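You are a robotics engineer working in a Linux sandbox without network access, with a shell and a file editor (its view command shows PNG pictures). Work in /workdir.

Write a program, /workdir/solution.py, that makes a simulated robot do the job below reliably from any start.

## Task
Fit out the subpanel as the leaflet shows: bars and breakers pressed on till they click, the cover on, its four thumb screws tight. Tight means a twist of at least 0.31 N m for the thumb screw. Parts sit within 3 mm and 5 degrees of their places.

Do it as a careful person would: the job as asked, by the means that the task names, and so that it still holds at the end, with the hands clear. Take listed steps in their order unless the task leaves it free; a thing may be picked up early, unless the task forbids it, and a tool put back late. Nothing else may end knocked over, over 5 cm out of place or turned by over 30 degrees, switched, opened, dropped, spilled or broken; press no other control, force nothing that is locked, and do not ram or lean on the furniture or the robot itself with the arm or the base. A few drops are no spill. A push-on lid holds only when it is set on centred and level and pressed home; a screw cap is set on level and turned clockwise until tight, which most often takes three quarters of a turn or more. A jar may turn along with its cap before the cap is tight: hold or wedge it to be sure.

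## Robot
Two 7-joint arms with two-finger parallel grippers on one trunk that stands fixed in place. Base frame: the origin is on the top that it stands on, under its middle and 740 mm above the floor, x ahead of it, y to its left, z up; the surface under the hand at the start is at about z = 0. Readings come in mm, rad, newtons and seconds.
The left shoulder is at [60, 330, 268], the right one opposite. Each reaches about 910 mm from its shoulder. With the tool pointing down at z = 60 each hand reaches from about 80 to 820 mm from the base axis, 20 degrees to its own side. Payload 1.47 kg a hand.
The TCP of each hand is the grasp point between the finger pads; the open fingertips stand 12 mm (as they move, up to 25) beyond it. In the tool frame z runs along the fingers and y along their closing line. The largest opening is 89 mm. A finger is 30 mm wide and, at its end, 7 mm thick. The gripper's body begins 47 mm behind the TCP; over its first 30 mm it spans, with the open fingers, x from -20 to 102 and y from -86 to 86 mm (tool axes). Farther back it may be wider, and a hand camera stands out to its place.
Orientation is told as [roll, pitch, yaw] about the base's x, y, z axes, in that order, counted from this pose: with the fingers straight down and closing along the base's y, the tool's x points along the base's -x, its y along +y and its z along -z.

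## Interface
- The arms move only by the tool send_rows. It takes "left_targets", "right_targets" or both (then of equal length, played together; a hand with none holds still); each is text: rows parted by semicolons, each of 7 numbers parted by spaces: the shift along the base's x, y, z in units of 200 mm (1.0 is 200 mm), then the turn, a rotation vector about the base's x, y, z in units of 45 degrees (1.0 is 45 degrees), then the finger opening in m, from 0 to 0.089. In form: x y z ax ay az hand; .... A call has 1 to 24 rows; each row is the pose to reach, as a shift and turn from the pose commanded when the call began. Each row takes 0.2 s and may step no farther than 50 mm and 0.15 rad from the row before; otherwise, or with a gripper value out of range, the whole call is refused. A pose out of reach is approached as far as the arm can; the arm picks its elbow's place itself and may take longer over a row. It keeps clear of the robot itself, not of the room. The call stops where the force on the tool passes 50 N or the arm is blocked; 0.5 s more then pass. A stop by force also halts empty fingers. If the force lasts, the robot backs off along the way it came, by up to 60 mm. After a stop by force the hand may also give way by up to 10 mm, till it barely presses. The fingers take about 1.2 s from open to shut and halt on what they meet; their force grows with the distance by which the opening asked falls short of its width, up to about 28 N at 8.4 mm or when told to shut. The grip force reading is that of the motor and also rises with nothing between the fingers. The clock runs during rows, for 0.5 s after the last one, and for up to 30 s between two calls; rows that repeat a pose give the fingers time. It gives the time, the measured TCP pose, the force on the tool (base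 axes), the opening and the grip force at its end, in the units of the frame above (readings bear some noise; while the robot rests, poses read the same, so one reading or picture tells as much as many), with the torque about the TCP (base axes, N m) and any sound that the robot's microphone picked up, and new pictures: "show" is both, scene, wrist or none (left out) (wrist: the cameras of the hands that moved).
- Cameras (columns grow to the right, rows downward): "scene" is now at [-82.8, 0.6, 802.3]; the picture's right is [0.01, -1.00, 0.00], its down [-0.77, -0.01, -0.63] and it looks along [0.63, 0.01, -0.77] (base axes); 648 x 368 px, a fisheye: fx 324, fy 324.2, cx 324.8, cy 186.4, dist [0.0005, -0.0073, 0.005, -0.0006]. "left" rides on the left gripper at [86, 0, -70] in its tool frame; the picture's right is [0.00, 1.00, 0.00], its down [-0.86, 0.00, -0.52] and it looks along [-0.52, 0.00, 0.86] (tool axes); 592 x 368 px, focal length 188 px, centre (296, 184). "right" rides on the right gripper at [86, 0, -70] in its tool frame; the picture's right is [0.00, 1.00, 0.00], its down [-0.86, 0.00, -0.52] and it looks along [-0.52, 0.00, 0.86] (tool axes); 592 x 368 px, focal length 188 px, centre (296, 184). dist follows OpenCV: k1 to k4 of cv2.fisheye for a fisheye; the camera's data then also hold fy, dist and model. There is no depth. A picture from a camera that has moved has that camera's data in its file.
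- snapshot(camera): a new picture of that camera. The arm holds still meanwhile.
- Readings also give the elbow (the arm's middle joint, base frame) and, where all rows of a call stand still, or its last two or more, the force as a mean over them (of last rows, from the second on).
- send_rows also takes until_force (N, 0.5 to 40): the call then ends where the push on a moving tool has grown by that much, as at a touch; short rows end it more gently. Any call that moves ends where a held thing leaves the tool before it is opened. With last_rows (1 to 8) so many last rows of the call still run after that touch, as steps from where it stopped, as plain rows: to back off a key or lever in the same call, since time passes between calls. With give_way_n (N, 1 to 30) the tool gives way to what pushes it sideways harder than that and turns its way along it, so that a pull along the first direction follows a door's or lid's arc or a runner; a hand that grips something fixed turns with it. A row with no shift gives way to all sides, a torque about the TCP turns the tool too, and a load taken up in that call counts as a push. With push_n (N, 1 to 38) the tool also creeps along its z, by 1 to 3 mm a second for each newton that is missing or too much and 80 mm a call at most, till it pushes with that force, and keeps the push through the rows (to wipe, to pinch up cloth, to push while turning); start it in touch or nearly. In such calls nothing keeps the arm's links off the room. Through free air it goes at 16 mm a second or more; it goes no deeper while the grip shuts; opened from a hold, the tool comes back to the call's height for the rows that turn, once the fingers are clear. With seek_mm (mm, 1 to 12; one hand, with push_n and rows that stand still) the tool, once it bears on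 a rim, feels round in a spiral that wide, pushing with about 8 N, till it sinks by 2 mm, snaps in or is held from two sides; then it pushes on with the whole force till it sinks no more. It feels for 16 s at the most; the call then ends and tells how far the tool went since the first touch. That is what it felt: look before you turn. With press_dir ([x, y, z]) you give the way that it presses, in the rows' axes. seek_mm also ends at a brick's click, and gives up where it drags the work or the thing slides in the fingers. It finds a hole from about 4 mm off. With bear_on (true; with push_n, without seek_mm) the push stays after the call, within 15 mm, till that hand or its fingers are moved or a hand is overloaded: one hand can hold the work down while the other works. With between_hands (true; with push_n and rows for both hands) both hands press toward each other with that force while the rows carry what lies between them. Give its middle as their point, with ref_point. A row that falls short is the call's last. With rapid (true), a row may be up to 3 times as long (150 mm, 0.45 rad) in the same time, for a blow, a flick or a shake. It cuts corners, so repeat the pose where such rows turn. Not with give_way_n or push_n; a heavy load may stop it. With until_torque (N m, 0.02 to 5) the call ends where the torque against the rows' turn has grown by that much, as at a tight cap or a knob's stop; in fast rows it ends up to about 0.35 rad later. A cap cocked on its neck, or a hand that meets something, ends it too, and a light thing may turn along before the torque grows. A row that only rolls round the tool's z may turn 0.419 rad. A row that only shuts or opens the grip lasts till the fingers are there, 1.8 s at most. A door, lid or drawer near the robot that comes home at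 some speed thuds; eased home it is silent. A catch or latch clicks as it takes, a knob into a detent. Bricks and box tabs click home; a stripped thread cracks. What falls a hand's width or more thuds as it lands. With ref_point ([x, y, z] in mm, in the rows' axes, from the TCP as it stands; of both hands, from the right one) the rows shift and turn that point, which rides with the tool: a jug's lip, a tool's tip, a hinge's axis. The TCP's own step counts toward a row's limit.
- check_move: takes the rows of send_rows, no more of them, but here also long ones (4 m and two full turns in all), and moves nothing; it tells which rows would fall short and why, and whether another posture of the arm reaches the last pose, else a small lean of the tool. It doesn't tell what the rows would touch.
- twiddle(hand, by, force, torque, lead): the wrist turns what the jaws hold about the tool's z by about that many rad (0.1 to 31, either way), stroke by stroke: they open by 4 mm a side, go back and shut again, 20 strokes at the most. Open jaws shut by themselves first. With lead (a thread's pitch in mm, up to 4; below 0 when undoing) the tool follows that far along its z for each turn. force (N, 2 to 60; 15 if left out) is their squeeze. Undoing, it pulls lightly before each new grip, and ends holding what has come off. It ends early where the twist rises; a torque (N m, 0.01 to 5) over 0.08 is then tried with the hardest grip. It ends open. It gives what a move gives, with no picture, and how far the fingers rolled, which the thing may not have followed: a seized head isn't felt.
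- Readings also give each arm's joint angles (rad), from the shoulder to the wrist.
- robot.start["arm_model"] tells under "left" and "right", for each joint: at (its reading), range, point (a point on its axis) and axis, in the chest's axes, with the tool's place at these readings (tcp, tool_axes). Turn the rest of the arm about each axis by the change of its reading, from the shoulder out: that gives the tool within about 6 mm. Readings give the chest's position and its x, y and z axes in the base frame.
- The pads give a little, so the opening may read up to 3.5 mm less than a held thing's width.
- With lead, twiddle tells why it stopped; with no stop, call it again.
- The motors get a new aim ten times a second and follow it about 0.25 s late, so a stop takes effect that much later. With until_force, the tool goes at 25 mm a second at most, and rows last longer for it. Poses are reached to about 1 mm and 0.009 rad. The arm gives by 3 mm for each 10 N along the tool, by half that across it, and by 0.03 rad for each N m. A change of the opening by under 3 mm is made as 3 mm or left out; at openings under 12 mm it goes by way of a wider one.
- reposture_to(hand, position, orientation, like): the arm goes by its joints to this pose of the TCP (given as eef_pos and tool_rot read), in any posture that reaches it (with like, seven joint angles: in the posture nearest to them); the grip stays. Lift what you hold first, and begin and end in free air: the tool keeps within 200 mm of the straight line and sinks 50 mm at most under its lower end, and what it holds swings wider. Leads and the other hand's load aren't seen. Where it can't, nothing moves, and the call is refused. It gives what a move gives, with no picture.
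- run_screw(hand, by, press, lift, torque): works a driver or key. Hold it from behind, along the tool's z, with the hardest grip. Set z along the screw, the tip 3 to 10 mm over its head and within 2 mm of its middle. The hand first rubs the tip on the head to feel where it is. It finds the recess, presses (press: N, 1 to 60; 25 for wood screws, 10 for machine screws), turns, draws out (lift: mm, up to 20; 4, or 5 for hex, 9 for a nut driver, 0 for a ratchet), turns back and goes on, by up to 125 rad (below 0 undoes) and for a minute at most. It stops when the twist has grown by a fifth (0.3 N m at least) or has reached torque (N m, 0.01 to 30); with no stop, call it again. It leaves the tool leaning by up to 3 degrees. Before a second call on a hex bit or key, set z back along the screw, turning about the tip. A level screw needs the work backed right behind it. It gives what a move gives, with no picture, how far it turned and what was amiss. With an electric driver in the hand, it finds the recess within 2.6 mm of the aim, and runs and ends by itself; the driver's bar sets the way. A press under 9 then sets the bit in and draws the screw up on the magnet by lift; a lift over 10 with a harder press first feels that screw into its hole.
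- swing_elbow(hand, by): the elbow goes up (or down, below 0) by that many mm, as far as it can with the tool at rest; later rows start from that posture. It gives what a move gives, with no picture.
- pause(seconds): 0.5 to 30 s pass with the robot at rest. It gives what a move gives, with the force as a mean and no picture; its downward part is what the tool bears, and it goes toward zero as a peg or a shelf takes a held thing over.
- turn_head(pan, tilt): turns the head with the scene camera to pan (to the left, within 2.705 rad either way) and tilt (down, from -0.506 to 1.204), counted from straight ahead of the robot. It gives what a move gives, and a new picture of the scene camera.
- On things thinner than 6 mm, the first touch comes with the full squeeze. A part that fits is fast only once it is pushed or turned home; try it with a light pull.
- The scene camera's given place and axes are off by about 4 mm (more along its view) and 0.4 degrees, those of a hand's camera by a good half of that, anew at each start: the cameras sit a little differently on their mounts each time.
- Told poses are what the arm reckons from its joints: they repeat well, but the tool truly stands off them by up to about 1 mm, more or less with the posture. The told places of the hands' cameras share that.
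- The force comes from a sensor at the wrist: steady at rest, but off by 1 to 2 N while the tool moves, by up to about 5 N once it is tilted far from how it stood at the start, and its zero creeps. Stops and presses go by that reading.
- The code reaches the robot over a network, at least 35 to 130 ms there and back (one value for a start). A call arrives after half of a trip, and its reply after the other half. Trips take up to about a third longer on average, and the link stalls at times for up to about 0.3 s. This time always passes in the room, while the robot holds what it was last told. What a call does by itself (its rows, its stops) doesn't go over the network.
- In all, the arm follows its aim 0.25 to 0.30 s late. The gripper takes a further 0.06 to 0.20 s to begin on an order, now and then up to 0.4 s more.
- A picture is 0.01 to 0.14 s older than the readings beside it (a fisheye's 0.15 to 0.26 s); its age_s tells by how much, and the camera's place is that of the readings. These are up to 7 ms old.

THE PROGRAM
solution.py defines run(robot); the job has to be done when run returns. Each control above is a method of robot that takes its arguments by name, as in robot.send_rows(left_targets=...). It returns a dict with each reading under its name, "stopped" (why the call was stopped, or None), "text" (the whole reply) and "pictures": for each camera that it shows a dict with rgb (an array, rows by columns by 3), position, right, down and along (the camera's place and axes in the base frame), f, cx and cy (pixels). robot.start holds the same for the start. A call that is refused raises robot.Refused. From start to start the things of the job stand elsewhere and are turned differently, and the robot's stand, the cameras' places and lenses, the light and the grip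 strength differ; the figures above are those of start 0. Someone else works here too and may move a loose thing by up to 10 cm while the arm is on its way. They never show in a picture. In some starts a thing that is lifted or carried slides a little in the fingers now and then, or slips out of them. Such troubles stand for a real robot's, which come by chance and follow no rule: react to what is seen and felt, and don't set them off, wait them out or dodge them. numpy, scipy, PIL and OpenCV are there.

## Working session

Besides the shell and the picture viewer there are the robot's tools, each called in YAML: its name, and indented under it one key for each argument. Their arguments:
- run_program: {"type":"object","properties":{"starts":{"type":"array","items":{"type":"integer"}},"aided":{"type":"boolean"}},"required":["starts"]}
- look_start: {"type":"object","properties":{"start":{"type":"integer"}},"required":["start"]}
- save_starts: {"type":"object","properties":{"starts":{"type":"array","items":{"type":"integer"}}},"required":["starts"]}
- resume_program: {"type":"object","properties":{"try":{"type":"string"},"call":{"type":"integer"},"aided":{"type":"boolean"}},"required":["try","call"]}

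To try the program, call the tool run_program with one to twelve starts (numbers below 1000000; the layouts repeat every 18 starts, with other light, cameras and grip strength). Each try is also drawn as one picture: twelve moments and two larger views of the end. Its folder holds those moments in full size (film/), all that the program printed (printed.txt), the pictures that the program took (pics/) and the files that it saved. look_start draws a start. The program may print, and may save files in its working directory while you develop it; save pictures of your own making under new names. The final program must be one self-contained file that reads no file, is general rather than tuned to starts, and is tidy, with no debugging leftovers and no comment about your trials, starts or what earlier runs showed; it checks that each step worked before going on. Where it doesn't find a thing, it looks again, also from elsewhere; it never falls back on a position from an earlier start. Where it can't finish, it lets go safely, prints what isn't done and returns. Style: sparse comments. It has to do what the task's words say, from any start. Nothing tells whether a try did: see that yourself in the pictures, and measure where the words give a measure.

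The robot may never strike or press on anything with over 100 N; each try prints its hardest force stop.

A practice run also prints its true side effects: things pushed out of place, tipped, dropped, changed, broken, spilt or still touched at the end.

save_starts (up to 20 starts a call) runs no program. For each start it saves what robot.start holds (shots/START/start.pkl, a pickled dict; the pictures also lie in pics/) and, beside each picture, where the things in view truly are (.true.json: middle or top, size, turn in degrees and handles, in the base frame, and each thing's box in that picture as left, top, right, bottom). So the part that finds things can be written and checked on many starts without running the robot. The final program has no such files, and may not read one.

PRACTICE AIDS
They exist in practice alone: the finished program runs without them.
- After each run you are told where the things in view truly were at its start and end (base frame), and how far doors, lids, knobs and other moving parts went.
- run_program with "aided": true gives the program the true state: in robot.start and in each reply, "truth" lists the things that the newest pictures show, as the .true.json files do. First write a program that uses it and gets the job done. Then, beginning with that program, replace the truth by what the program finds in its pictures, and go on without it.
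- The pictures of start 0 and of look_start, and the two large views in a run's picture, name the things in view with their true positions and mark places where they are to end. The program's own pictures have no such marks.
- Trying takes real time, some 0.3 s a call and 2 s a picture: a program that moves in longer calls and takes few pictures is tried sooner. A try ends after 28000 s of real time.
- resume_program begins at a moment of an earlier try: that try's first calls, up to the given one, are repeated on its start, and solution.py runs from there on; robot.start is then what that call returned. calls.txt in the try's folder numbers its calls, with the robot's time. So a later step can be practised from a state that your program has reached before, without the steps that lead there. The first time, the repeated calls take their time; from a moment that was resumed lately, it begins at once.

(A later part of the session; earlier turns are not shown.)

```bash
cd /workdir && wc -l src/*.py
```

```text
  124 src/a_geom.py
   95 src/b_shape.py
  142 src/c_models.py
  195 src/d_view.py
  280 src/e_find.py
  214 src/f_hand.py
  204 src/g_plan.py
  584 src/h_job.py
 1838 total
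```

```bash
cd /workdir && cat src/a_geom.py src/b_shape.py src/c_models.py
```

```text
"""Fits out the subpanel: bars, breakers, cover and thumb screws, in the leaflet's order."""
import itertools
from contextlib import suppress
from copy import copy
from functools import cache, cached_property, partial
from typing import NamedTuple

import cv2
import numpy as np
from scipy.spatial.transform import Rotation

X, Y, Z = np.eye(3)
DEG = np.pi / 180


# ---------------------------------------------------------------- frames (4x4, mm)

def frame(at=(0, 0, 0), turn=None):
    T = np.eye(4)
    T[:3, 3] = at
    if turn is not None:
        T[:3, :3] = Rotation.from_rotvec(np.array(turn, float)).as_matrix()
    return T


def shift(x=0.0, y=0.0, z=0.0):
    return frame((x, y, z))


def spin(axis, degrees):
    return frame(turn=np.asarray(axis, float) * degrees * DEG)


def inv(T):
    out = np.eye(4)
    out[:3, :3] = T[:3, :3].T
    out[:3, 3] = -T[:3, :3].T @ T[:3, 3]
    return out


def apply(T, points):
    return np.asarray(points, float) @ T[:3, :3].T + T[:3, 3]


def unit(v):
    v = np.asarray(v, float)
    return v / np.maximum(np.linalg.norm(v, axis=-1, keepdims=True), 1e-9)


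def norm(v):
    return float(np.linalg.norm(v))


def rotvec(T):
    return Rotation.from_matrix(T[:3, :3]).as_rotvec()


def heading(v):
    return np.arctan2(v[1], v[0]) / DEG


def angle(u, v):
    return np.arccos(np.clip(unit(u) @ unit(v), -1, 1)) / DEG


def blend(u, v, radians):
    """u turned toward v, which is square to it."""
    radians = np.asarray(radians)[..., None]
    return u * np.cos(radians) + v * np.sin(radians)


def turn_about(axis, u, v):
    return np.arctan2(dot(np.cross(u, v), axis), dot(u, v))


def corner(a, b, opposite):
    """A triangle's angle between its sides a and b."""
    return np.arccos(np.clip((a ** 2 + b ** 2 - opposite ** 2) / (2 * a * b), -1, 1))


def wrap(degrees, period=360):
    return (degrees + period / 2) % period - period / 2


def about(T, point, turn):
    """T turned by the frame `turn` about a point of the room."""
    return frame(point) @ turn @ frame(-np.asarray(point, float)) @ T


def axes(at, y, z):
    T = frame(at)
    z = unit(z)
    y = unit(y - z * (y @ z))
    T[:3, :3] = np.column_stack([np.cross(y, z), y, z])
    return T


def pointing_down(at, yaw=0.0):
    return frame(at) @ spin(Z, yaw) @ spin(Y, 180)


def tip_reach(opening):
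    """How far the fingertips stand beyond the TCP."""
    return float(np.interp(opening, [0, 12, 25, 44, 60, 75, 89], [24.4, 25.2, 25.3, 23.9, 21.2, 17.3, 12.3]))


def ramp(x, low, high):
    return np.clip((x - low) / (high - low), 0, 1)


def dot(a, b):
    return (a * b).sum(-1)


def corners(low, high):
    return np.array(list(itertools.product(*zip(low, high))), float)


def surface(low, high, step):
    """Points on the faces of a block."""
    lines = [np.linspace(a, b, int(np.ceil((b - a) / step)) + 1) for a, b in zip(low, high)]
    grid = np.stack(np.meshgrid(*lines), -1).reshape(-1, 3)
    return grid[((grid == low) | (grid == high)).any(1)]


# ---------------------------------------------------------------- shapes

class Shape:
    """Convex solids and drawn lines, with points along their edges."""

    def __init__(self, step=3.0):
        self.step = step
        self.solids = []
        self.hulls = []
        self.balls = np.zeros((0, 4))
        self.rows = np.zeros((0, 17))

    def line(self, a, b, one=Z, other=Z, sharp=True, dark=(0, 0, 0), weight=1.0):
        """An edge between two faces; `dark` points to its darker side, where that is known."""
        a, b = np.array(a, float), np.array(b, float)
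        n = max(1, int(norm(b - a) / self.step + 0.37))
        points = a + (np.arange(n)[:, None] + 0.5) / n * (b - a)
        rest = np.concatenate([unit(b - a), one, other, dark, [sharp, weight]])
        self.rows = np.vstack([self.rows, np.hstack([points, np.tile(rest, (n, 1))])])

    def hole(self, x, y, z, radius, sides=12, weight=1.0, normal=Z):
        ring = np.column_stack([circle(x, y, radius / np.cos(np.pi / sides), sides), np.full(sides, z)])
        for a, b in zip(ring, np.roll(ring, -1, 0)):
            self.line(a, b, normal, normal, dark=unit([x, y, z] - (a + b) / 2), weight=weight)

    def prism(self, outline, z0, z1, smooth=False, place=np.eye(4), edges="top side foot", weight=1.0):
        outline = np.array(outline, float)
        low = apply(place, np.column_stack([outline, np.full(len(outline), z0)]))
        high = apply(place, np.column_stack([outline, np.full(len(outline), z1)]))
        up = place[:3, 2]
        sides = unit(np.cross(np.roll(low, -1, 0) - low, up))
        normals = np.vstack([sides, up, -up])
        self.solids.append((normals, (normals * np.vstack([low, high[:1], low[:1]])).sum(1)))
        self.hulls.append(np.vstack([low, high]))
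        middle = self.hulls[-1].mean(0)
        self.balls = np.vstack([self.balls, [*middle, np.linalg.norm(self.hulls[-1] - middle, axis=1).max()]])
        for i, side in enumerate(sides):
            j = (i + 1) % len(sides)
            if "top" in edges:
                self.line(high[i], high[j], side, up, weight=weight)
            if "foot" in edges:
                self.line(low[i], low[j], side, -up, weight=weight)
            if "side" in edges:
                self.line(low[j], high[j], side, sides[j], sharp=not smooth, weight=weight)

    def block(self, low, high, **more):
        (x0, y0, z0), (x1, y1, z1) = low, high
        self.prism([(x0, y0), (x1, y0), (x1, y1), (x0, y1)], z0, z1, **more)

    def rod(self, x, y, radius, z0, z1, sides=16, **more):
        self.prism(circle(x, y, radius * (1 + (np.pi / sides) ** 2 / 3), sides), z0, z1, smooth=True, **more)

    def holds(self, points, margin=0.0):
        return np.any([(points @ normals.T < offsets + margin).all(1) for normals, offsets in self.solids], 0)

    def hides(self, eye, points, margin=0.0):
        """Which points lie behind or inside a solid, seen from `eye`; all in the shape's frame."""
        hidden = np.zeros(len(points), bool)
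        far = np.linalg.norm(eye - points, axis=1)
        rays = (eye - points) / far[:, None]
        to_eye = eye - self.balls[:, :3]
        passing = (to_eye ** 2).sum(1) - (rays @ to_eye.T) ** 2 < (self.balls[:, 3] + margin) ** 2
        for k in np.flatnonzero(passing.any(0)):
            (normals, offsets), some = self.solids[k], passing[:, k]
            rate = rays[some] @ normals.T
            t = (offsets + margin - points[some] @ normals.T) / np.where(rate == 0, 1e-12, rate)
            hidden[some] |= np.where(rate < 0, t, 0).max(1).clip(0) < np.minimum(np.where(rate >= 0, t, 1e9).min(1), far[some])
        return hidden

    def seen(self, eye):
        """The edge points that show from `eye`."""
        rays = unit(eye - self.rows[:, :3])
        one, other = (rays * self.rows[:, 6:9]).sum(1), (rays * self.rows[:, 9:12]).sum(1)
        shown = (one * other < 0) | ((one > 0.05) & (other > 0.05) & (self.rows[:, 15] > 0))
        index = np.flatnonzero(shown)
        return index[~self.hides(eye, self.rows[index, :3] + 0.3 * rays[index], -0.15)]

    @cached_property
    def points(self):
        return np.vstack(self.hulls)

    def middle(self, T):
        return apply(T, (self.points.min(0) + self.points.max(0)) / 2)


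def circle(x, y, radius, sides):
    a = np.arange(sides) * 2 * np.pi / sides
    return np.column_stack([x + radius * np.cos(a), y + radius * np.sin(a)])



def resting(shape, turn):
    """The shape turned that way and standing on z = 0."""
    return shift(z=-apply(turn, shape.points)[:, 2].min()) @ turn

# ---------------------------------------------------------------- the kit

BOARD_TOP = 18.0
BOARD_HALF = np.array([163.0, 128.0])
BOARD_HOLES = [(90.0, y) for y in (-90.0, -30.0, 30.0, 90.0)]
BOX_TOP = 55.4
BOX_HALF = np.array([100.0, 165.0])
SCREW_HOLES = [(83.0, -148.0), (-83.0, -148.0), (83.0, 148.0), (-83.0, 148.0)]
SLOT_PITCH = 25.4
SLOT_FLOOR = 12.4
BREAKER_SEAT = 14.2
BAR_SEAT = 29.6
BAR_TOP = 12.1
SCREW_REST = 51.0
BAR_PLACES = {"silver": (-72.0, 45.0), "copper": (74.0, -45.0)}
BREAKER_TOP = 55.6
SHANK = 11.0
COVER_THICK = 2.5
HANDLE = np.array([61.5, 45.5, 35.0])

# The leaflet's steps 3 to 5: colour and slot number (the double breaker spans slots 1 and 2).
BREAKER_STEPS = [("white", 7), ("white", 4), ("green", 1.5),
                 ("red", 3), ("red", 5), ("red", 9),
                 ("blue", 6), ("blue", 8), ("blue", 10)]


def dark_outline(shape, first):
    """Marks the edges from row `first` on as the outline of something dark."""
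    rows = shape.rows[first:]
    rows[:, 12:15] = -unit(rows[:, 6:9] + rows[:, 9:12])
    rows[:, 15] = 0


def box_shape(rim):
    s = Shape(4)
    for x, y in SCREW_HOLES:
        s.hole(x, y, BOX_TOP, 2.75, weight=2)
        a, b = np.sign([x, y])
        s.block(*np.sort([(69 * a, 134 * b, 4), (97 * a, 162 * b, BOX_TOP)], 0), edges="")
        if rim:
            s.line((69 * a, 134 * b, BOX_TOP), (69 * a, 160 * b, BOX_TOP))
            s.line((69 * a, 134 * b, BOX_TOP), (95 * a, 134 * b, BOX_TOP))
    for a in (1, -1):
        s.block(*np.sort([(97 * a, -162, 0), (99.7 * a, 162, BOX_TOP)], 0), edges="")
        s.block(*np.sort([(-97, 162 * a, 0), (97, 164.6 * a, BOX_TOP)], 0), edges="")
        if rim:
            s.line((99.7 * a, -160, BOX_TOP), (99.7 * a, 160, BOX_TOP), a * X, Z, sharp=False, weight=0.3)
            s.line((-95, 164.6 * a, BOX_TOP), (95, 164.6 * a, BOX_TOP), a * Y, Z, sharp=False, weight=0.3)
    first = len(s.rows)
    for (x, y), end in itertools.product(BAR_PLACES.values(), (-36, 36)):
        s.rod(x, y + end, 6.7, 4.4, BAR_SEAT)
    s.block((-40.7, -130.7, 4.4), (40.7, 130.7, SLOT_FLOOR), edges="foot", weight=0.5)
    for a in (1, -1):
        s.block(*np.sort([(38.5 * a, -130.7, SLOT_FLOOR), (40.7 * a, 130.7, 20)], 0), edges="")
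        s.line((40.7 * a, -130, 20), (40.7 * a, 130, 20), a * X, Z, weight=0.5)
        s.line((-38, 130.7 * a, SLOT_FLOOR), (38, 130.7 * a, SLOT_FLOOR), a * Y, Z, weight=0.5)
    dark_outline(s, first)
    return s


def breaker_shape(wide):
    s = Shape(2.5)
    s.block((-36.5, -10.2 - wide, 0), (36.5, 10.2 + wide, 11), edges="side foot")
    s.block((-36.6, -12.2 - wide, 11), (36.6, 12.2 + wide, 39.8), edges="top side foot")
    dark_outline(s, 0)
    s.block((-21.8, -12.2 - wide, 39.8), (21.8, 12.2 + wide, BREAKER_TOP), weight=1.5)
    first = len(s.rows)
    s.block((2.4, -5.6 - wide, BREAKER_TOP), (8.6, 5.6 + wide, 64.5), weight=1.5)
    dark_outline(s, first)
    return s


def bar_shape(holes=True):
    s = Shape(2.5)
    s.block((-5.9, -45.8, 0), (5.9, 45.8, 11.6))
    if not holes:
        return s
    for y in (-36, 36):
        s.hole(0, y, 11.6, 2.7, 8)
        s.hole(0, y, 0, 2.7, 8, normal=-Z)
    for y in np.arange(-27, 28, 9):
        first = len(s.rows)
        s.hole(0, y, 12.1, 2.95, 8, weight=0.5)
        s.rows[first:, 12:15] = 0
    return s


def screw_shape():
    s = Shape(2.5)
    s.rod(0, 0, 12.55, 15.7, 26.8, sides=24)
    s.rod(0, 0, 11.0, 26.8, 28.2, sides=24, edges="top")
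    s.rod(0, 0, 5.8, 11, 15.7, edges="side foot")
    dark_outline(s, 0)
    s.rod(0, 0, 2.5, 0, 11, sides=10, edges="side foot")
    return s


def cover_shape():
    s = Shape(6)
    for low, high in (((-100, -165), (-23, 165)), ((23, -165), (100, 165)), ((-23, -165), (23, -128)), ((-23, 128), (23, 165))):
        s.block((*low, 0), (*high, COVER_THICK), edges="")
    for x, y in ((100, 165), (23, 128)):
        ring = [(x, y, COVER_THICK), (-x, y, COVER_THICK), (-x, -y, COVER_THICK), (x, -y, COVER_THICK)]
        for i in range(4):
            s.line(ring[i - 1], ring[i])
    first = len(s.rows)
    for x, y in SCREW_HOLES:
        s.hole(x, y, COVER_THICK, 3.1)
    s.rows[first:, 12:15] = 0
    for a in (1, -1):
        s.rod(0, 0, 4, -HANDLE[1], HANDLE[1], place=shift(a * HANDLE[0], 0, HANDLE[2]) @ spin(X, 90), edges="", sides=8)
        for b in (1, -1):
            s.rod(a * HANDLE[0], b * HANDLE[1], 4, COVER_THICK, HANDLE[2], edges="", sides=8)
    return s


def board_shape():
    s = Shape(8)
    s.block((*-BOARD_HALF, 0), (*BOARD_HALF, BOARD_TOP - 0.3), edges="top")
    for x, y in BOARD_HOLES:
        s.hole(x, y, BOARD_TOP - 0.3, 2.8, 8)
    return s


def hole_shape():
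    s = Shape(1.5)
    s.hole(0, 0, BOX_TOP + COVER_THICK - SCREW_REST, 2.9)
    return s


COVER_HOLE = hole_shape()
BOX_MARKS, BOX, COVER, BOARD, BARE_BAR = box_shape(False), box_shape(True), cover_shape(), board_shape(), bar_shape(False)
COLOURS = ("green", "red", "blue", "white")
SHAPES = {colour: breaker_shape(12.6 if colour == "green" else 0.0) for colour in COLOURS}
SHAPES |= {metal: bar_shape() for metal in BAR_PLACES} | {"screw": screw_shape()}



def stand_height(x):
    """The leaflet's stand rises toward the robot; nothing is planned under this slope."""
    return np.clip((340 - x) * 1.2, 0, 280)
```

```bash
cd /workdir && cat src/f_hand.py
```

```text
# ---------------------------------------------------------------- hands

UPPER_ARM, FOREARM, WRIST = np.array([(52.5, 0, 293), (-77.5, 0, 342.5), (-76, 0, 246.8)])
CLEAR = 104.0  # everything on the table stays under this height
STILL = (0, 0, 0)


class Trouble(Exception):
    """A step did not go as planned."""


class Slipped(Trouble):
    """A held thing has left the fingers."""


@cache
def finger_points(width, opening):
    """The room that the fingers sweep between two openings, in the tool's frame."""
    tip = tip_reach(width)
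    one = np.vstack([surface((-15, width / 2, tip - 9), (15, opening / 2 + 7.3, tip), 3.8),
                     surface((-15, width / 2, tip - 40), (15, opening / 2 + 13, tip - 9), 5)])
    return np.vstack([one, one * [1, -1, 1]])


@cache
def body_points(opening):
    tip, link, knuckle = tip_reach(opening), opening / 2 + 26, 54 + 0.38 * opening
    blocks = [((-12, -link, tip - 53), (12, link, tip - 42), 10), ((-10, -knuckle, -75), (10, knuckle, tip - 56), 12),
              ((-23, -53, -90), (23, 53, -46), 12), ((-33, -54, -190), (33, 54, -90), 22),
              ((60, -17, -100), (103, 17, -64), 12), ((-56, -20, -119), (-33, 20, -82), 14),
              ((-50, -50, -300), (50, 50, -190), 34)]
    return np.vstack([surface(*block) for block in blocks])


class Hand:
    def __init__(self, robot, name, shared):
        self.robot, self.name, self.shared = robot, name, shared
        self.side = 1 if name == "left" else -1
        self.shoulder = np.array([60.0, 330.0 * self.side, 268.0])
        self.mirror = np.resize([-self.side, 1], 7)
        # The left shoulder's housing faces the leaflet; rolling the upper arm turns it away.
        self.swivel = 22 * DEG if name == "left" else 0.0
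        self.lens, self.gain = np.zeros(len(LENS_DOUBT)), np.ones(3)
        self.asked = 89.0
        self.load, self.width = np.zeros((0, 3)), 0.0

    def call(self, control, **arguments):
        try:
            reply = getattr(self.robot, control)(**arguments)
        except self.robot.Refused as why:
            raise Trouble(f"{control} was refused: {why}")
        self.shared.update(reply)
        heard = "".join(line for line in reply["text"].splitlines() if line.startswith("heard"))
        self.shared["latched"] += heard.count("snap") + heard.count("click") - heard.count("pop")
        return reply

    @property
    def pose(self):
        turn = Rotation.from_euler("xyz", self.shared[self.name + "_tool_rot"]).as_rotvec()
        return frame(self.shared[self.name + "_eef_pos"], turn) @ spin(Y, 180)

    @property
    def at(self):
        return self.pose[:3, 3]

    @property
    def opening(self):
        return self.shared[self.name + "_opening"]

    @property
    def force(self):
        return np.array(self.shared[self.name + "_ft_force"], float)

    @property
    def joints(self):
        return np.array(self.shared[self.name + "_joint angles"]) / DEG * self.mirror

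    def posture(self, poses):
        """For tool poses, with the elbow up: the wrist's place and the joint angles in degrees."""
        x, z = poses[..., :3, 0], poses[..., :3, 2]
        wrist = foot = poses[..., :3, 3] - WRIST[2] * z
        kink = np.arctan2(UPPER_ARM[0], UPPER_ARM[2]) - np.arctan2(FOREARM[0], FOREARM[2])
        for _ in range(7):
            way = wrist - self.shoulder
            elbow = np.pi + kink - corner(norm(UPPER_ARM), norm(FOREARM), np.linalg.norm(way, axis=-1))
            ahead = UPPER_ARM[0] + FOREARM[0] * np.cos(elbow) + FOREARM[2] * np.sin(elbow)
            along = UPPER_ARM[2] - FOREARM[0] * np.sin(elbow) + FOREARM[2] * np.cos(elbow)
            reach = np.hypot(way[..., 0], way[..., 1])
            aside = np.arcsin((ahead * np.sin(self.swivel) / reach).clip(-1, 1))
            pan = np.arctan2(way[..., 1], way[..., 0]) - aside
            shoulder = np.arctan2(reach * np.cos(aside), way[..., 2]) - np.arctan2(ahead * np.cos(self.swivel), along)
            out = blend(X, Y, pan)
            upper = blend(Z, out, shoulder)
            front = blend(blend(out, -Z, shoulder), np.cross(Z, out), self.swivel)
            forearm = blend(upper, front, elbow)
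            offset = unit(forearm - z * dot(forearm, z)[..., None])
            wrist = foot + WRIST[0] * offset
        roll, bend = turn_about(forearm, np.cross(upper, front), np.cross(forearm, z)), np.arccos(dot(forearm, z).clip(-1, 1))
        return wrist, np.stack([pan, shoulder, 0 * pan + self.swivel, elbow, roll, bend, turn_about(z, offset, x)], -1) / DEG

    def tool_at(self, joints):
        T = frame(self.shoulder)
        for axis, degrees, link in zip((Z, Y) * 4, joints, (0, 0, UPPER_ARM, FOREARM, 0, WRIST, 0)):
            T = T @ spin(axis, degrees) @ frame(link)
        return T @ spin(Z, 180)

    def strain(self, poses):
        """Above 1 where a joint would be near its limit, or the upper arm or the wrist near the leaflet's stand."""
        wrist, joints = self.posture(poses)
        pan, shoulder, _, elbow, roll, bend, twist = np.moveaxis(joints, -1, 0)
        stoop = 1 + (shoulder - np.interp(-self.side * pan, [5, 20, 35, 55], [44, 49, 50, 56])) / 150
        low = (stand_height(wrist[..., 0] - 110) + 70) / np.maximum(wrist[..., 2], 1)
        return np.max([stoop, 1 + (52 - elbow) / 200, elbow / 155, abs(roll) / 105, abs(bend - 82) / 60, abs(twist) / 148, low], 0)

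    def within_reach(self, T):
        inward = unit((self.shoulder - T[:3, 3]) * [1, 1, 0])
        poses = np.array([frame(k * inward) @ T for k in range(0, 200, 10)])
        return poses[self.strain(poses).clip(0.98).argmin()]

    def move(self, control, **arguments):
        """Tells why a moving call was stopped, if it was."""
        stopped = self.call(control, **arguments)["stopped"]
        if len(self.load) and ("left the tool" in (stopped or "") or self.opening < 0.5 * self.width):
            self.load = self.load[:0]
            raise Slipped("it slipped out of the fingers")
        return stopped

    def rows(self, shifts, opening=None, **options):
        self.asked = self.asked if opening is None else float(np.clip(opening, 0, 89))
        text = ";".join(" ".join(f"{v:.6f}" for v in (*np.array(way) / 200, *STILL, self.asked / 1000)) for way in shifts)
        return self.move("send_rows", **{self.name + "_targets": text}, **options)

    def slide(self, way, step=25.0, opening=None, **options):
        n = int(np.clip(np.ceil(norm(way) / step), 1, 24))
        return self.rows([np.array(way, float) * (i + 1) / n for i in range(n)], opening, **options)

    def ease_to(self, height, step=2.0, force=4.0):
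        """Goes gently down or up till the TCP is at this height; tells whether it met something first."""
        way = height - self.at[2]
        legs = int(np.ceil(abs(way) / (24 * step)))
        return any(self.slide(way / legs * Z, step, until_force=force) for _ in range(legs))

    def swing(self, T):
        """Goes straight by the joints to a pose, in the planned posture."""
        turn = Rotation.from_matrix((T @ spin(Y, 180))[:3, :3]).as_euler("xyz")
        like = self.posture(T)[1] * self.mirror * DEG
        stopped = self.move("reposture_to", hand=self.name, position=list(T[:3, 3]), orientation=list(turn), like=list(like))
        if stopped or norm(self.at - T[:3, 3]) > 4:
            raise Trouble(f"the {self.name} hand does not get to {np.round(T[:3, 3])}")

    def too_low(self, T):
        """By how much a pose has to be lifted for the gripper and its load to be above everything."""
        return max(0, CLEAR - apply(T, np.vstack([finger_points(0, 40), body_points(60), self.load]))[:, 2].min())

    def rise(self, step=25.0):
        if self.too_low(self.pose) > 3:
            self.slide(self.too_low(self.pose) * Z, step)

    def travel(self, T, opening=None):
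        """Goes up, over everything and carefully down to a pose."""
        self.rise()
        above = shift(z=self.too_low(T)) @ T
        for _ in range(4):
            poses = [self.tool_at(joints) for joints in np.linspace(self.joints, self.posture(above)[1], 11)]
            dip = max(map(self.too_low, poses))
            if dip < 6:
                break
            self.swing(shift(z=dip + 10) @ poses[5])
        self.swing(above)
        if opening is not None and abs(opening - self.asked) > 1:
            self.grip(opening)
        if above[2, 3] - T[2, 3] > 3 and self.ease_to(T[2, 3], 5, 6):
            raise Trouble(f"the {self.name} hand met something on its way down")

    def unwind(self):
        """Takes the arm to its waiting place, with the elbow up and the wrist in the middle of its range."""
        if self.at[2] < 320:
            self.slide((0, 0, 330 - self.at[2]), 40)
        self.swing(pointing_down((450, 330 * self.side, 330), 180))

    def park(self):
        T = pointing_down((420, 470 * self.side, 280), 150 * self.side)
        if norm(self.at - T[:3, 3]) > 20:
            self.travel(T)

    def press(self, lowest, most=46.0):
        """Presses down in steps till a click is heard; the arm's sideways creep under load is steered against."""
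        out, rest, latched = unit((self.at - self.shoulder) * [1, 1, 0]), self.force, self.shared["latched"]
        for _ in range(16):
            load = self.force - rest
            if self.shared["latched"] > latched or self.force[2] > most - 1.5 or self.at[2] < lowest:
                break
            depth = min(5.0, 0.6 * (most - self.force[2]))
            if self.slide(-depth * (Z + 0.27 * out * (load[2] > 1)) + 0.2 * load * [1, 1, 0]):
                break

    def seek(self):
        self.rows([STILL] * 2, push_n=5, seek_mm=3, press_dir=[0, 0, -1])

    def grip(self, opening):
        self.rows([STILL], opening)

    def hold(self, shape, grasp):
        self.load, self.width = apply(inv(grasp), shape.points), self.opening

    def release(self, opening):
        self.load = self.load[:0]
        self.grip(opening)

    def look(self):
        picture = self.call("snapshot", camera=self.name)["pictures"][self.name]
        return View(picture, self.pose, self.opening, self.lens, self.gain)
```

```bash
cd /workdir && cat src/g_plan.py
```

```text
# ---------------------------------------------------------------- planning grasps

MARGINS = (0.5, 1.5, 3.0, 5.0, 8.0)
CROWDING = np.array([np.inf, 30, 12, 4, 1, 0])
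MOST_LEAN, MOST_SLOPE, MOST_DROP = 68, 28, 9.0


class Relief:
    """The height of things, seen from above on a millimetre grid."""

    CORNER, SIZE = np.array([100, -1000]), np.array([800, 2000])

    def __init__(self, things):
        self.height = np.zeros(self.SIZE, np.float32)
        self.height += stand_height(self.CORNER[0] + np.arange(self.SIZE[0]))[:, None]
        for shape, T in things:
            for (normals, offsets), hull in zip(shape.solids, shape.hulls):
                cells = self.cells(apply(T, hull))
                window = tuple(slice(c.min(), c.max() + 1) for c in cells)
                xy = np.moveaxis(np.mgrid[window], 0, -1) + self.CORNER
                normals = normals @ T[:3, :3].T
                up = np.where(abs(normals[:, 2]) < 1e-6, 1e-6, normals[:, 2])
                z = (offsets + normals @ T[:3, 3] - xy @ normals[:, :2].T) / up
                top, bottom = z[..., up > 0].min(-1), z[..., up < 0].max(-1)
                self.height[window] = np.maximum(self.height[window], np.where(top > bottom, top, 0))

    def cells(self, points):
        return tuple((points[..., k] - self.CORNER[k] + 0.5).astype(int).clip(0, self.SIZE[k] - 1) for k in (0, 1))

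    @cached_property
    def layers(self):
        discs = [cv2.getStructuringElement(cv2.MORPH_ELLIPSE, (2 * int(margin) + 1,) * 2) for margin in MARGINS]
        return [cv2.dilate(self.height, disc) + margin / 2 for disc, margin in zip(discs, MARGINS)]

    def margins_kept(self, poses, points):
        placed = points @ poses[:, :3, :3].transpose(0, 2, 1) + poses[:, None, :3, 3]
        cells = self.cells(placed)
        return sum((placed[..., 2] > layer[cells]).all(1).astype(int) for layer in self.layers)

    def crowding(self, poses, width, opening):
        """A cost for how near the gripper comes to things on its way straight down to these poses."""
        fingers = self.margins_kept(poses, finger_points(width, opening))
        return np.where(self.margins_kept(poses, body_points(opening)) >= 4, CROWDING[fingers], np.inf)

    def levels(self, point):
        """The heights of the main flat faces around a point."""
        row, column = self.cells(np.asarray(point))
        patch = self.height[max(row - 40, 0):row + 41, max(column - 40, 0):column + 41]
        heights, counts = np.unique(patch.round(1), return_counts=True)
        return [float(heights[k]) for k in np.argsort(-counts)[:3] if counts[k] > 150] or [0.0]

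    def room(self, points):
        """How far the surface stays flat and low around each point."""
        flats = [(abs(self.height - level) < 1).astype(np.uint8) for level in (0, BOARD_TOP)]
        return sum(cv2.distanceTransform(flat, cv2.DIST_L2, 3)[self.cells(points)] for flat in flats)


class Part:
    def __init__(self, kind, pose):
        self.kind, self.shape, self.pose = kind, SHAPES[kind], pose
        self.sure = kind in COLOURS and self.turns_needed == 0
        self.failed = []

    @property
    def middle(self):
        return self.shape.middle(self.pose)

    @property
    def turns_needed(self):
        """How many quarter turns in the fingers it takes to stand it upright."""
        tilt = angle(self.pose[:3, 2], Z)
        if tilt < 45:
            return 0
        return 1 if (abs(self.pose[2, 1]) > 0.7 if self.kind in BAR_PLACES else tilt < 135) else 2

    def is_at(self, goal):
        turned = self.kind in COLOURS and angle(self.pose[:3, 0], goal[:3, 0]) > 6
        way = self.pose[:3, 3] - goal[:3, 3]
        return norm(way[:2]) < 2.5 and abs(way[2]) < 4.5 and angle(self.pose[:3, 2], Z) < 10 and not turned

    def pinches(self):
        """Where it can be pinched: point, closing line, width and a cost, in its own frame."""
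        if self.kind == "screw":
            level = heading(np.cross(self.pose[2, :3], Z))
            height, width = (3.5, 5) if self.turns_needed == 2 else (21.5, 25)
            return [((0, 0, height), spin(Z, level + a)[:3, 0], width, 0) for a in range(0, 180, 15)] + [((0, 0, 14.1), Z, 28, 10)]
        if self.kind in BAR_PLACES:
            return [((0, y, 5.8), line, 12, abs(y) / 8) for y in (0, -17, 17, -34, 34) for line in (X, Z)]
        wide = round(2 * self.shape.hulls[2][:, 1].max())
        sides = [((x, 0, z), Y, wide, 6) for x, z in ((0, 50), (0, 26), (-24, 26), (24, 26))]
        return [((0, 0, 47), X, 44, 0), ((0, 0, 53), X, 44, 3), ((0, 0, 26), X, 73, 8)] + sides

    def grasps(self):
        """Sets of tool poses in its frame that differ in how deep and how far aside they take it: poses, costs, width."""
        aside, bite = np.array(list(itertools.product((0, -4, 4, -8, 8, -12, 12), (3, 4.5, 7)))).T
        for point, line, width, cost in self.pinches():
            if abs(90 - angle(self.pose[:3, :3] @ line, Z)) > MOST_SLOPE:
                continue
            offsets = np.array([shift(x, 0, z - tip_reach(width)) for x, z in zip(aside, bite)])
            for side, turn in itertools.product((1, -1), np.arange(0, 360, 7.5)):
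                along = spin(line, turn)[:3, :3] @ (X if line[2] else Z)
                if angle(self.pose[:3, :3] @ along, -Z) < MOST_LEAN:
                    yield axes(point, side * line, along) @ offsets, cost + (aside / 4) ** 2 + abs(bite - 4.5) / 2, width

    def rests(self, turns):
        """Its resting attitudes that are this many quarter turns from upright."""
        if self.kind == "screw":
            return [[], [spin(Y, 90)], [spin(Y, 180)]][turns]
        about_x, about_y = ([spin(axis, a) for a in (90, -90)] for axis in (X, Y))
        return ([[np.eye(4)], about_x, about_y] if self.kind in BAR_PLACES else [[np.eye(4)], about_x + about_y, []])[turns]


class Move(NamedTuple):
    cost: float
    hand: Hand
    grasp: np.ndarray
    width: float
    opening: float
    target: np.ndarray
    release: float


def effort(hand, poses, lift, leaning=1.0):
    """A cost for leaning the tool and stretching the arm, at these poses and `lift` above them."""
    lean, slope = np.arccos(-poses[..., 2, 2].clip(-1, 1)) / DEG, np.arcsin(abs(poses[..., 2, 1]).clip(0, 1)) / DEG
    cost = np.where((lean < MOST_LEAN) & (slope < MOST_SLOPE), leaning * ((lean / 15) ** 2 + ramp(lean, 2, 6)) + (slope / 8) ** 2, np.inf)
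    some = np.isfinite(cost)
    strain = np.maximum(hand.strain(poses[some]), hand.strain(shift(z=lift) @ poses[some]))
    cost[some] += np.where(strain > 1, np.inf, 40 * (strain - 0.85).clip(0))
    return cost


def roomiest(relief, poses, width, openings):
    """For each pose, the cost of the better opening, and that opening."""
    costs = np.array([relief.crowding(poses, width, width + more) + extra for more, extra in openings])
    return costs.min(0), width + np.array(openings)[costs.argmin(0), 0]


def clearance(relief, T, move):
    """How far above a pose the tool has to stop for the fingers to stay off the things beside it."""
    lifts = np.arange(-3, 2 * MOST_DROP, 0.5)
    kept = relief.margins_kept(np.array([shift(z=lift) @ T for lift in lifts]), finger_points(move.width, move.release))
    return lifts[(kept >= 2).argmax()] + 0.7


def plan_move(hand, part, targets, extras, here, there, limit):
    """The cheapest grasp, under `limit`, with which this hand takes a part to one of the target poses."""
    sets = list(part.grasps())
    if not sets or not len(targets):
        return None
    lifts = [CLEAR - apply(T, part.shape.points)[:, 2].min() for T in (part.pose, targets[0])]
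    central = np.array([poses[1] for poses, _, _ in sets])
    picking = effort(hand, part.pose @ central, lifts[0])
    for T in part.failed:
        picking += 20 * np.exp(-((part.pose @ central - T)[:, :3, :3] ** 2).sum((1, 2)) / 0.4)
    putting = effort(hand, targets @ central[:, None], lifts[1], 2.5 if part.kind == "screw" else 1.2) + extras
    bounds = picking + putting.min(1) + [costs.min() for _, costs, _ in sets]
    own, best = Relief([(part.shape, part.pose)]), None
    for k in np.argsort(bounds):
        if bounds[k] >= limit:
            break
        grasps, costs, width = sets[k]
        picks = part.pose @ grasps
        crowding, openings = roomiest(here, picks, width, ((12, 0), (6, 6)))
        clear = own.margins_kept(picks, np.vstack([finger_points(width + 12, width + 12), body_points(width)])) >= 2
        clear &= [not part.shape.holds(apply(grasp, finger_points(width + 2, width + 6)), 0.5).any() for grasp in grasps]
        costs = np.where(clear, picking[k] + costs + crowding, np.inf)
        for t in np.argsort(putting[k])[:10]:
            some = np.flatnonzero(costs + putting[k, t] < limit)
            if len(some):
                crowding, releases = roomiest(there, targets[t] @ grasps[some], width, ((10, 0), (5, 2)))
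                totals = costs[some] + putting[k, t] + crowding
                g = totals.argmin()
                if totals[g] < limit:
                    limit = totals[g]
                    best = Move(limit, hand, grasps[some[g]], width, openings[some[g]], targets[t], releases[g])
    return best


def pushes(hand, part, relief):
    """Ways to slide a hemmed-in part over the table with shut fingertips: first tool pose and travel, shortest first."""
    points = apply(part.pose, part.shape.points)
    low, high = points.min(0), points.max(0)
    core = np.mgrid[tuple(slice(a, b, 3) for a, b in zip(low, high))].reshape(3, -1).T
    core = core[part.shape.holds(apply(inv(part.pose), core), -1.5)]
    for length, turn in itertools.product((30, 50, 80, 120), (0, 180, 90, 270, 45, 135, 225, 315)):
        way = spin(Z, heading(part.pose[:3, 1]) + turn)[:3, 0]
        slides = np.arange(0, length + 6, 5)[:, None] * way
        blocked = (relief.height[relief.cells(core + slides[:, None])] > core[:, 2] + 1).any()
        if blocked or part.middle[0] + length * way[0] > max(680, part.middle[0] + 5):
            continue
        choices = []
        for (yaw, half, asides), height in itertools.product(((0, 15, (0, -3, 3, -5, 5)), (90, 13, (0, -6, 6, -11, 11))), (0.3, 0.5)):
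            behind = part.middle + (dot(points - part.middle, way).min() - half - 5) * way
            behind[2] = low[2] + height * min(high[2] - low[2], 26)
            for aside, flip, lean in itertools.product(asides, (0, 180), (0, -22, 22)):
                T = frame(behind + aside * np.cross(Z, way)) @ spin(way, lean) @ pointing_down(tip_reach(0) * Z, heading(way) + yaw + flip)
                poses = np.array([frame(slide) @ T for slide in slides[::2]])
                choices.append(((relief.crowding(poses, 0, 0) + effort(hand, poses, CLEAR)).max() + abs(aside) + 8 * height, T))
        cost, T = min(choices, key=lambda choice: choice[0])
        if cost < np.inf:
            yield T, length * way
```

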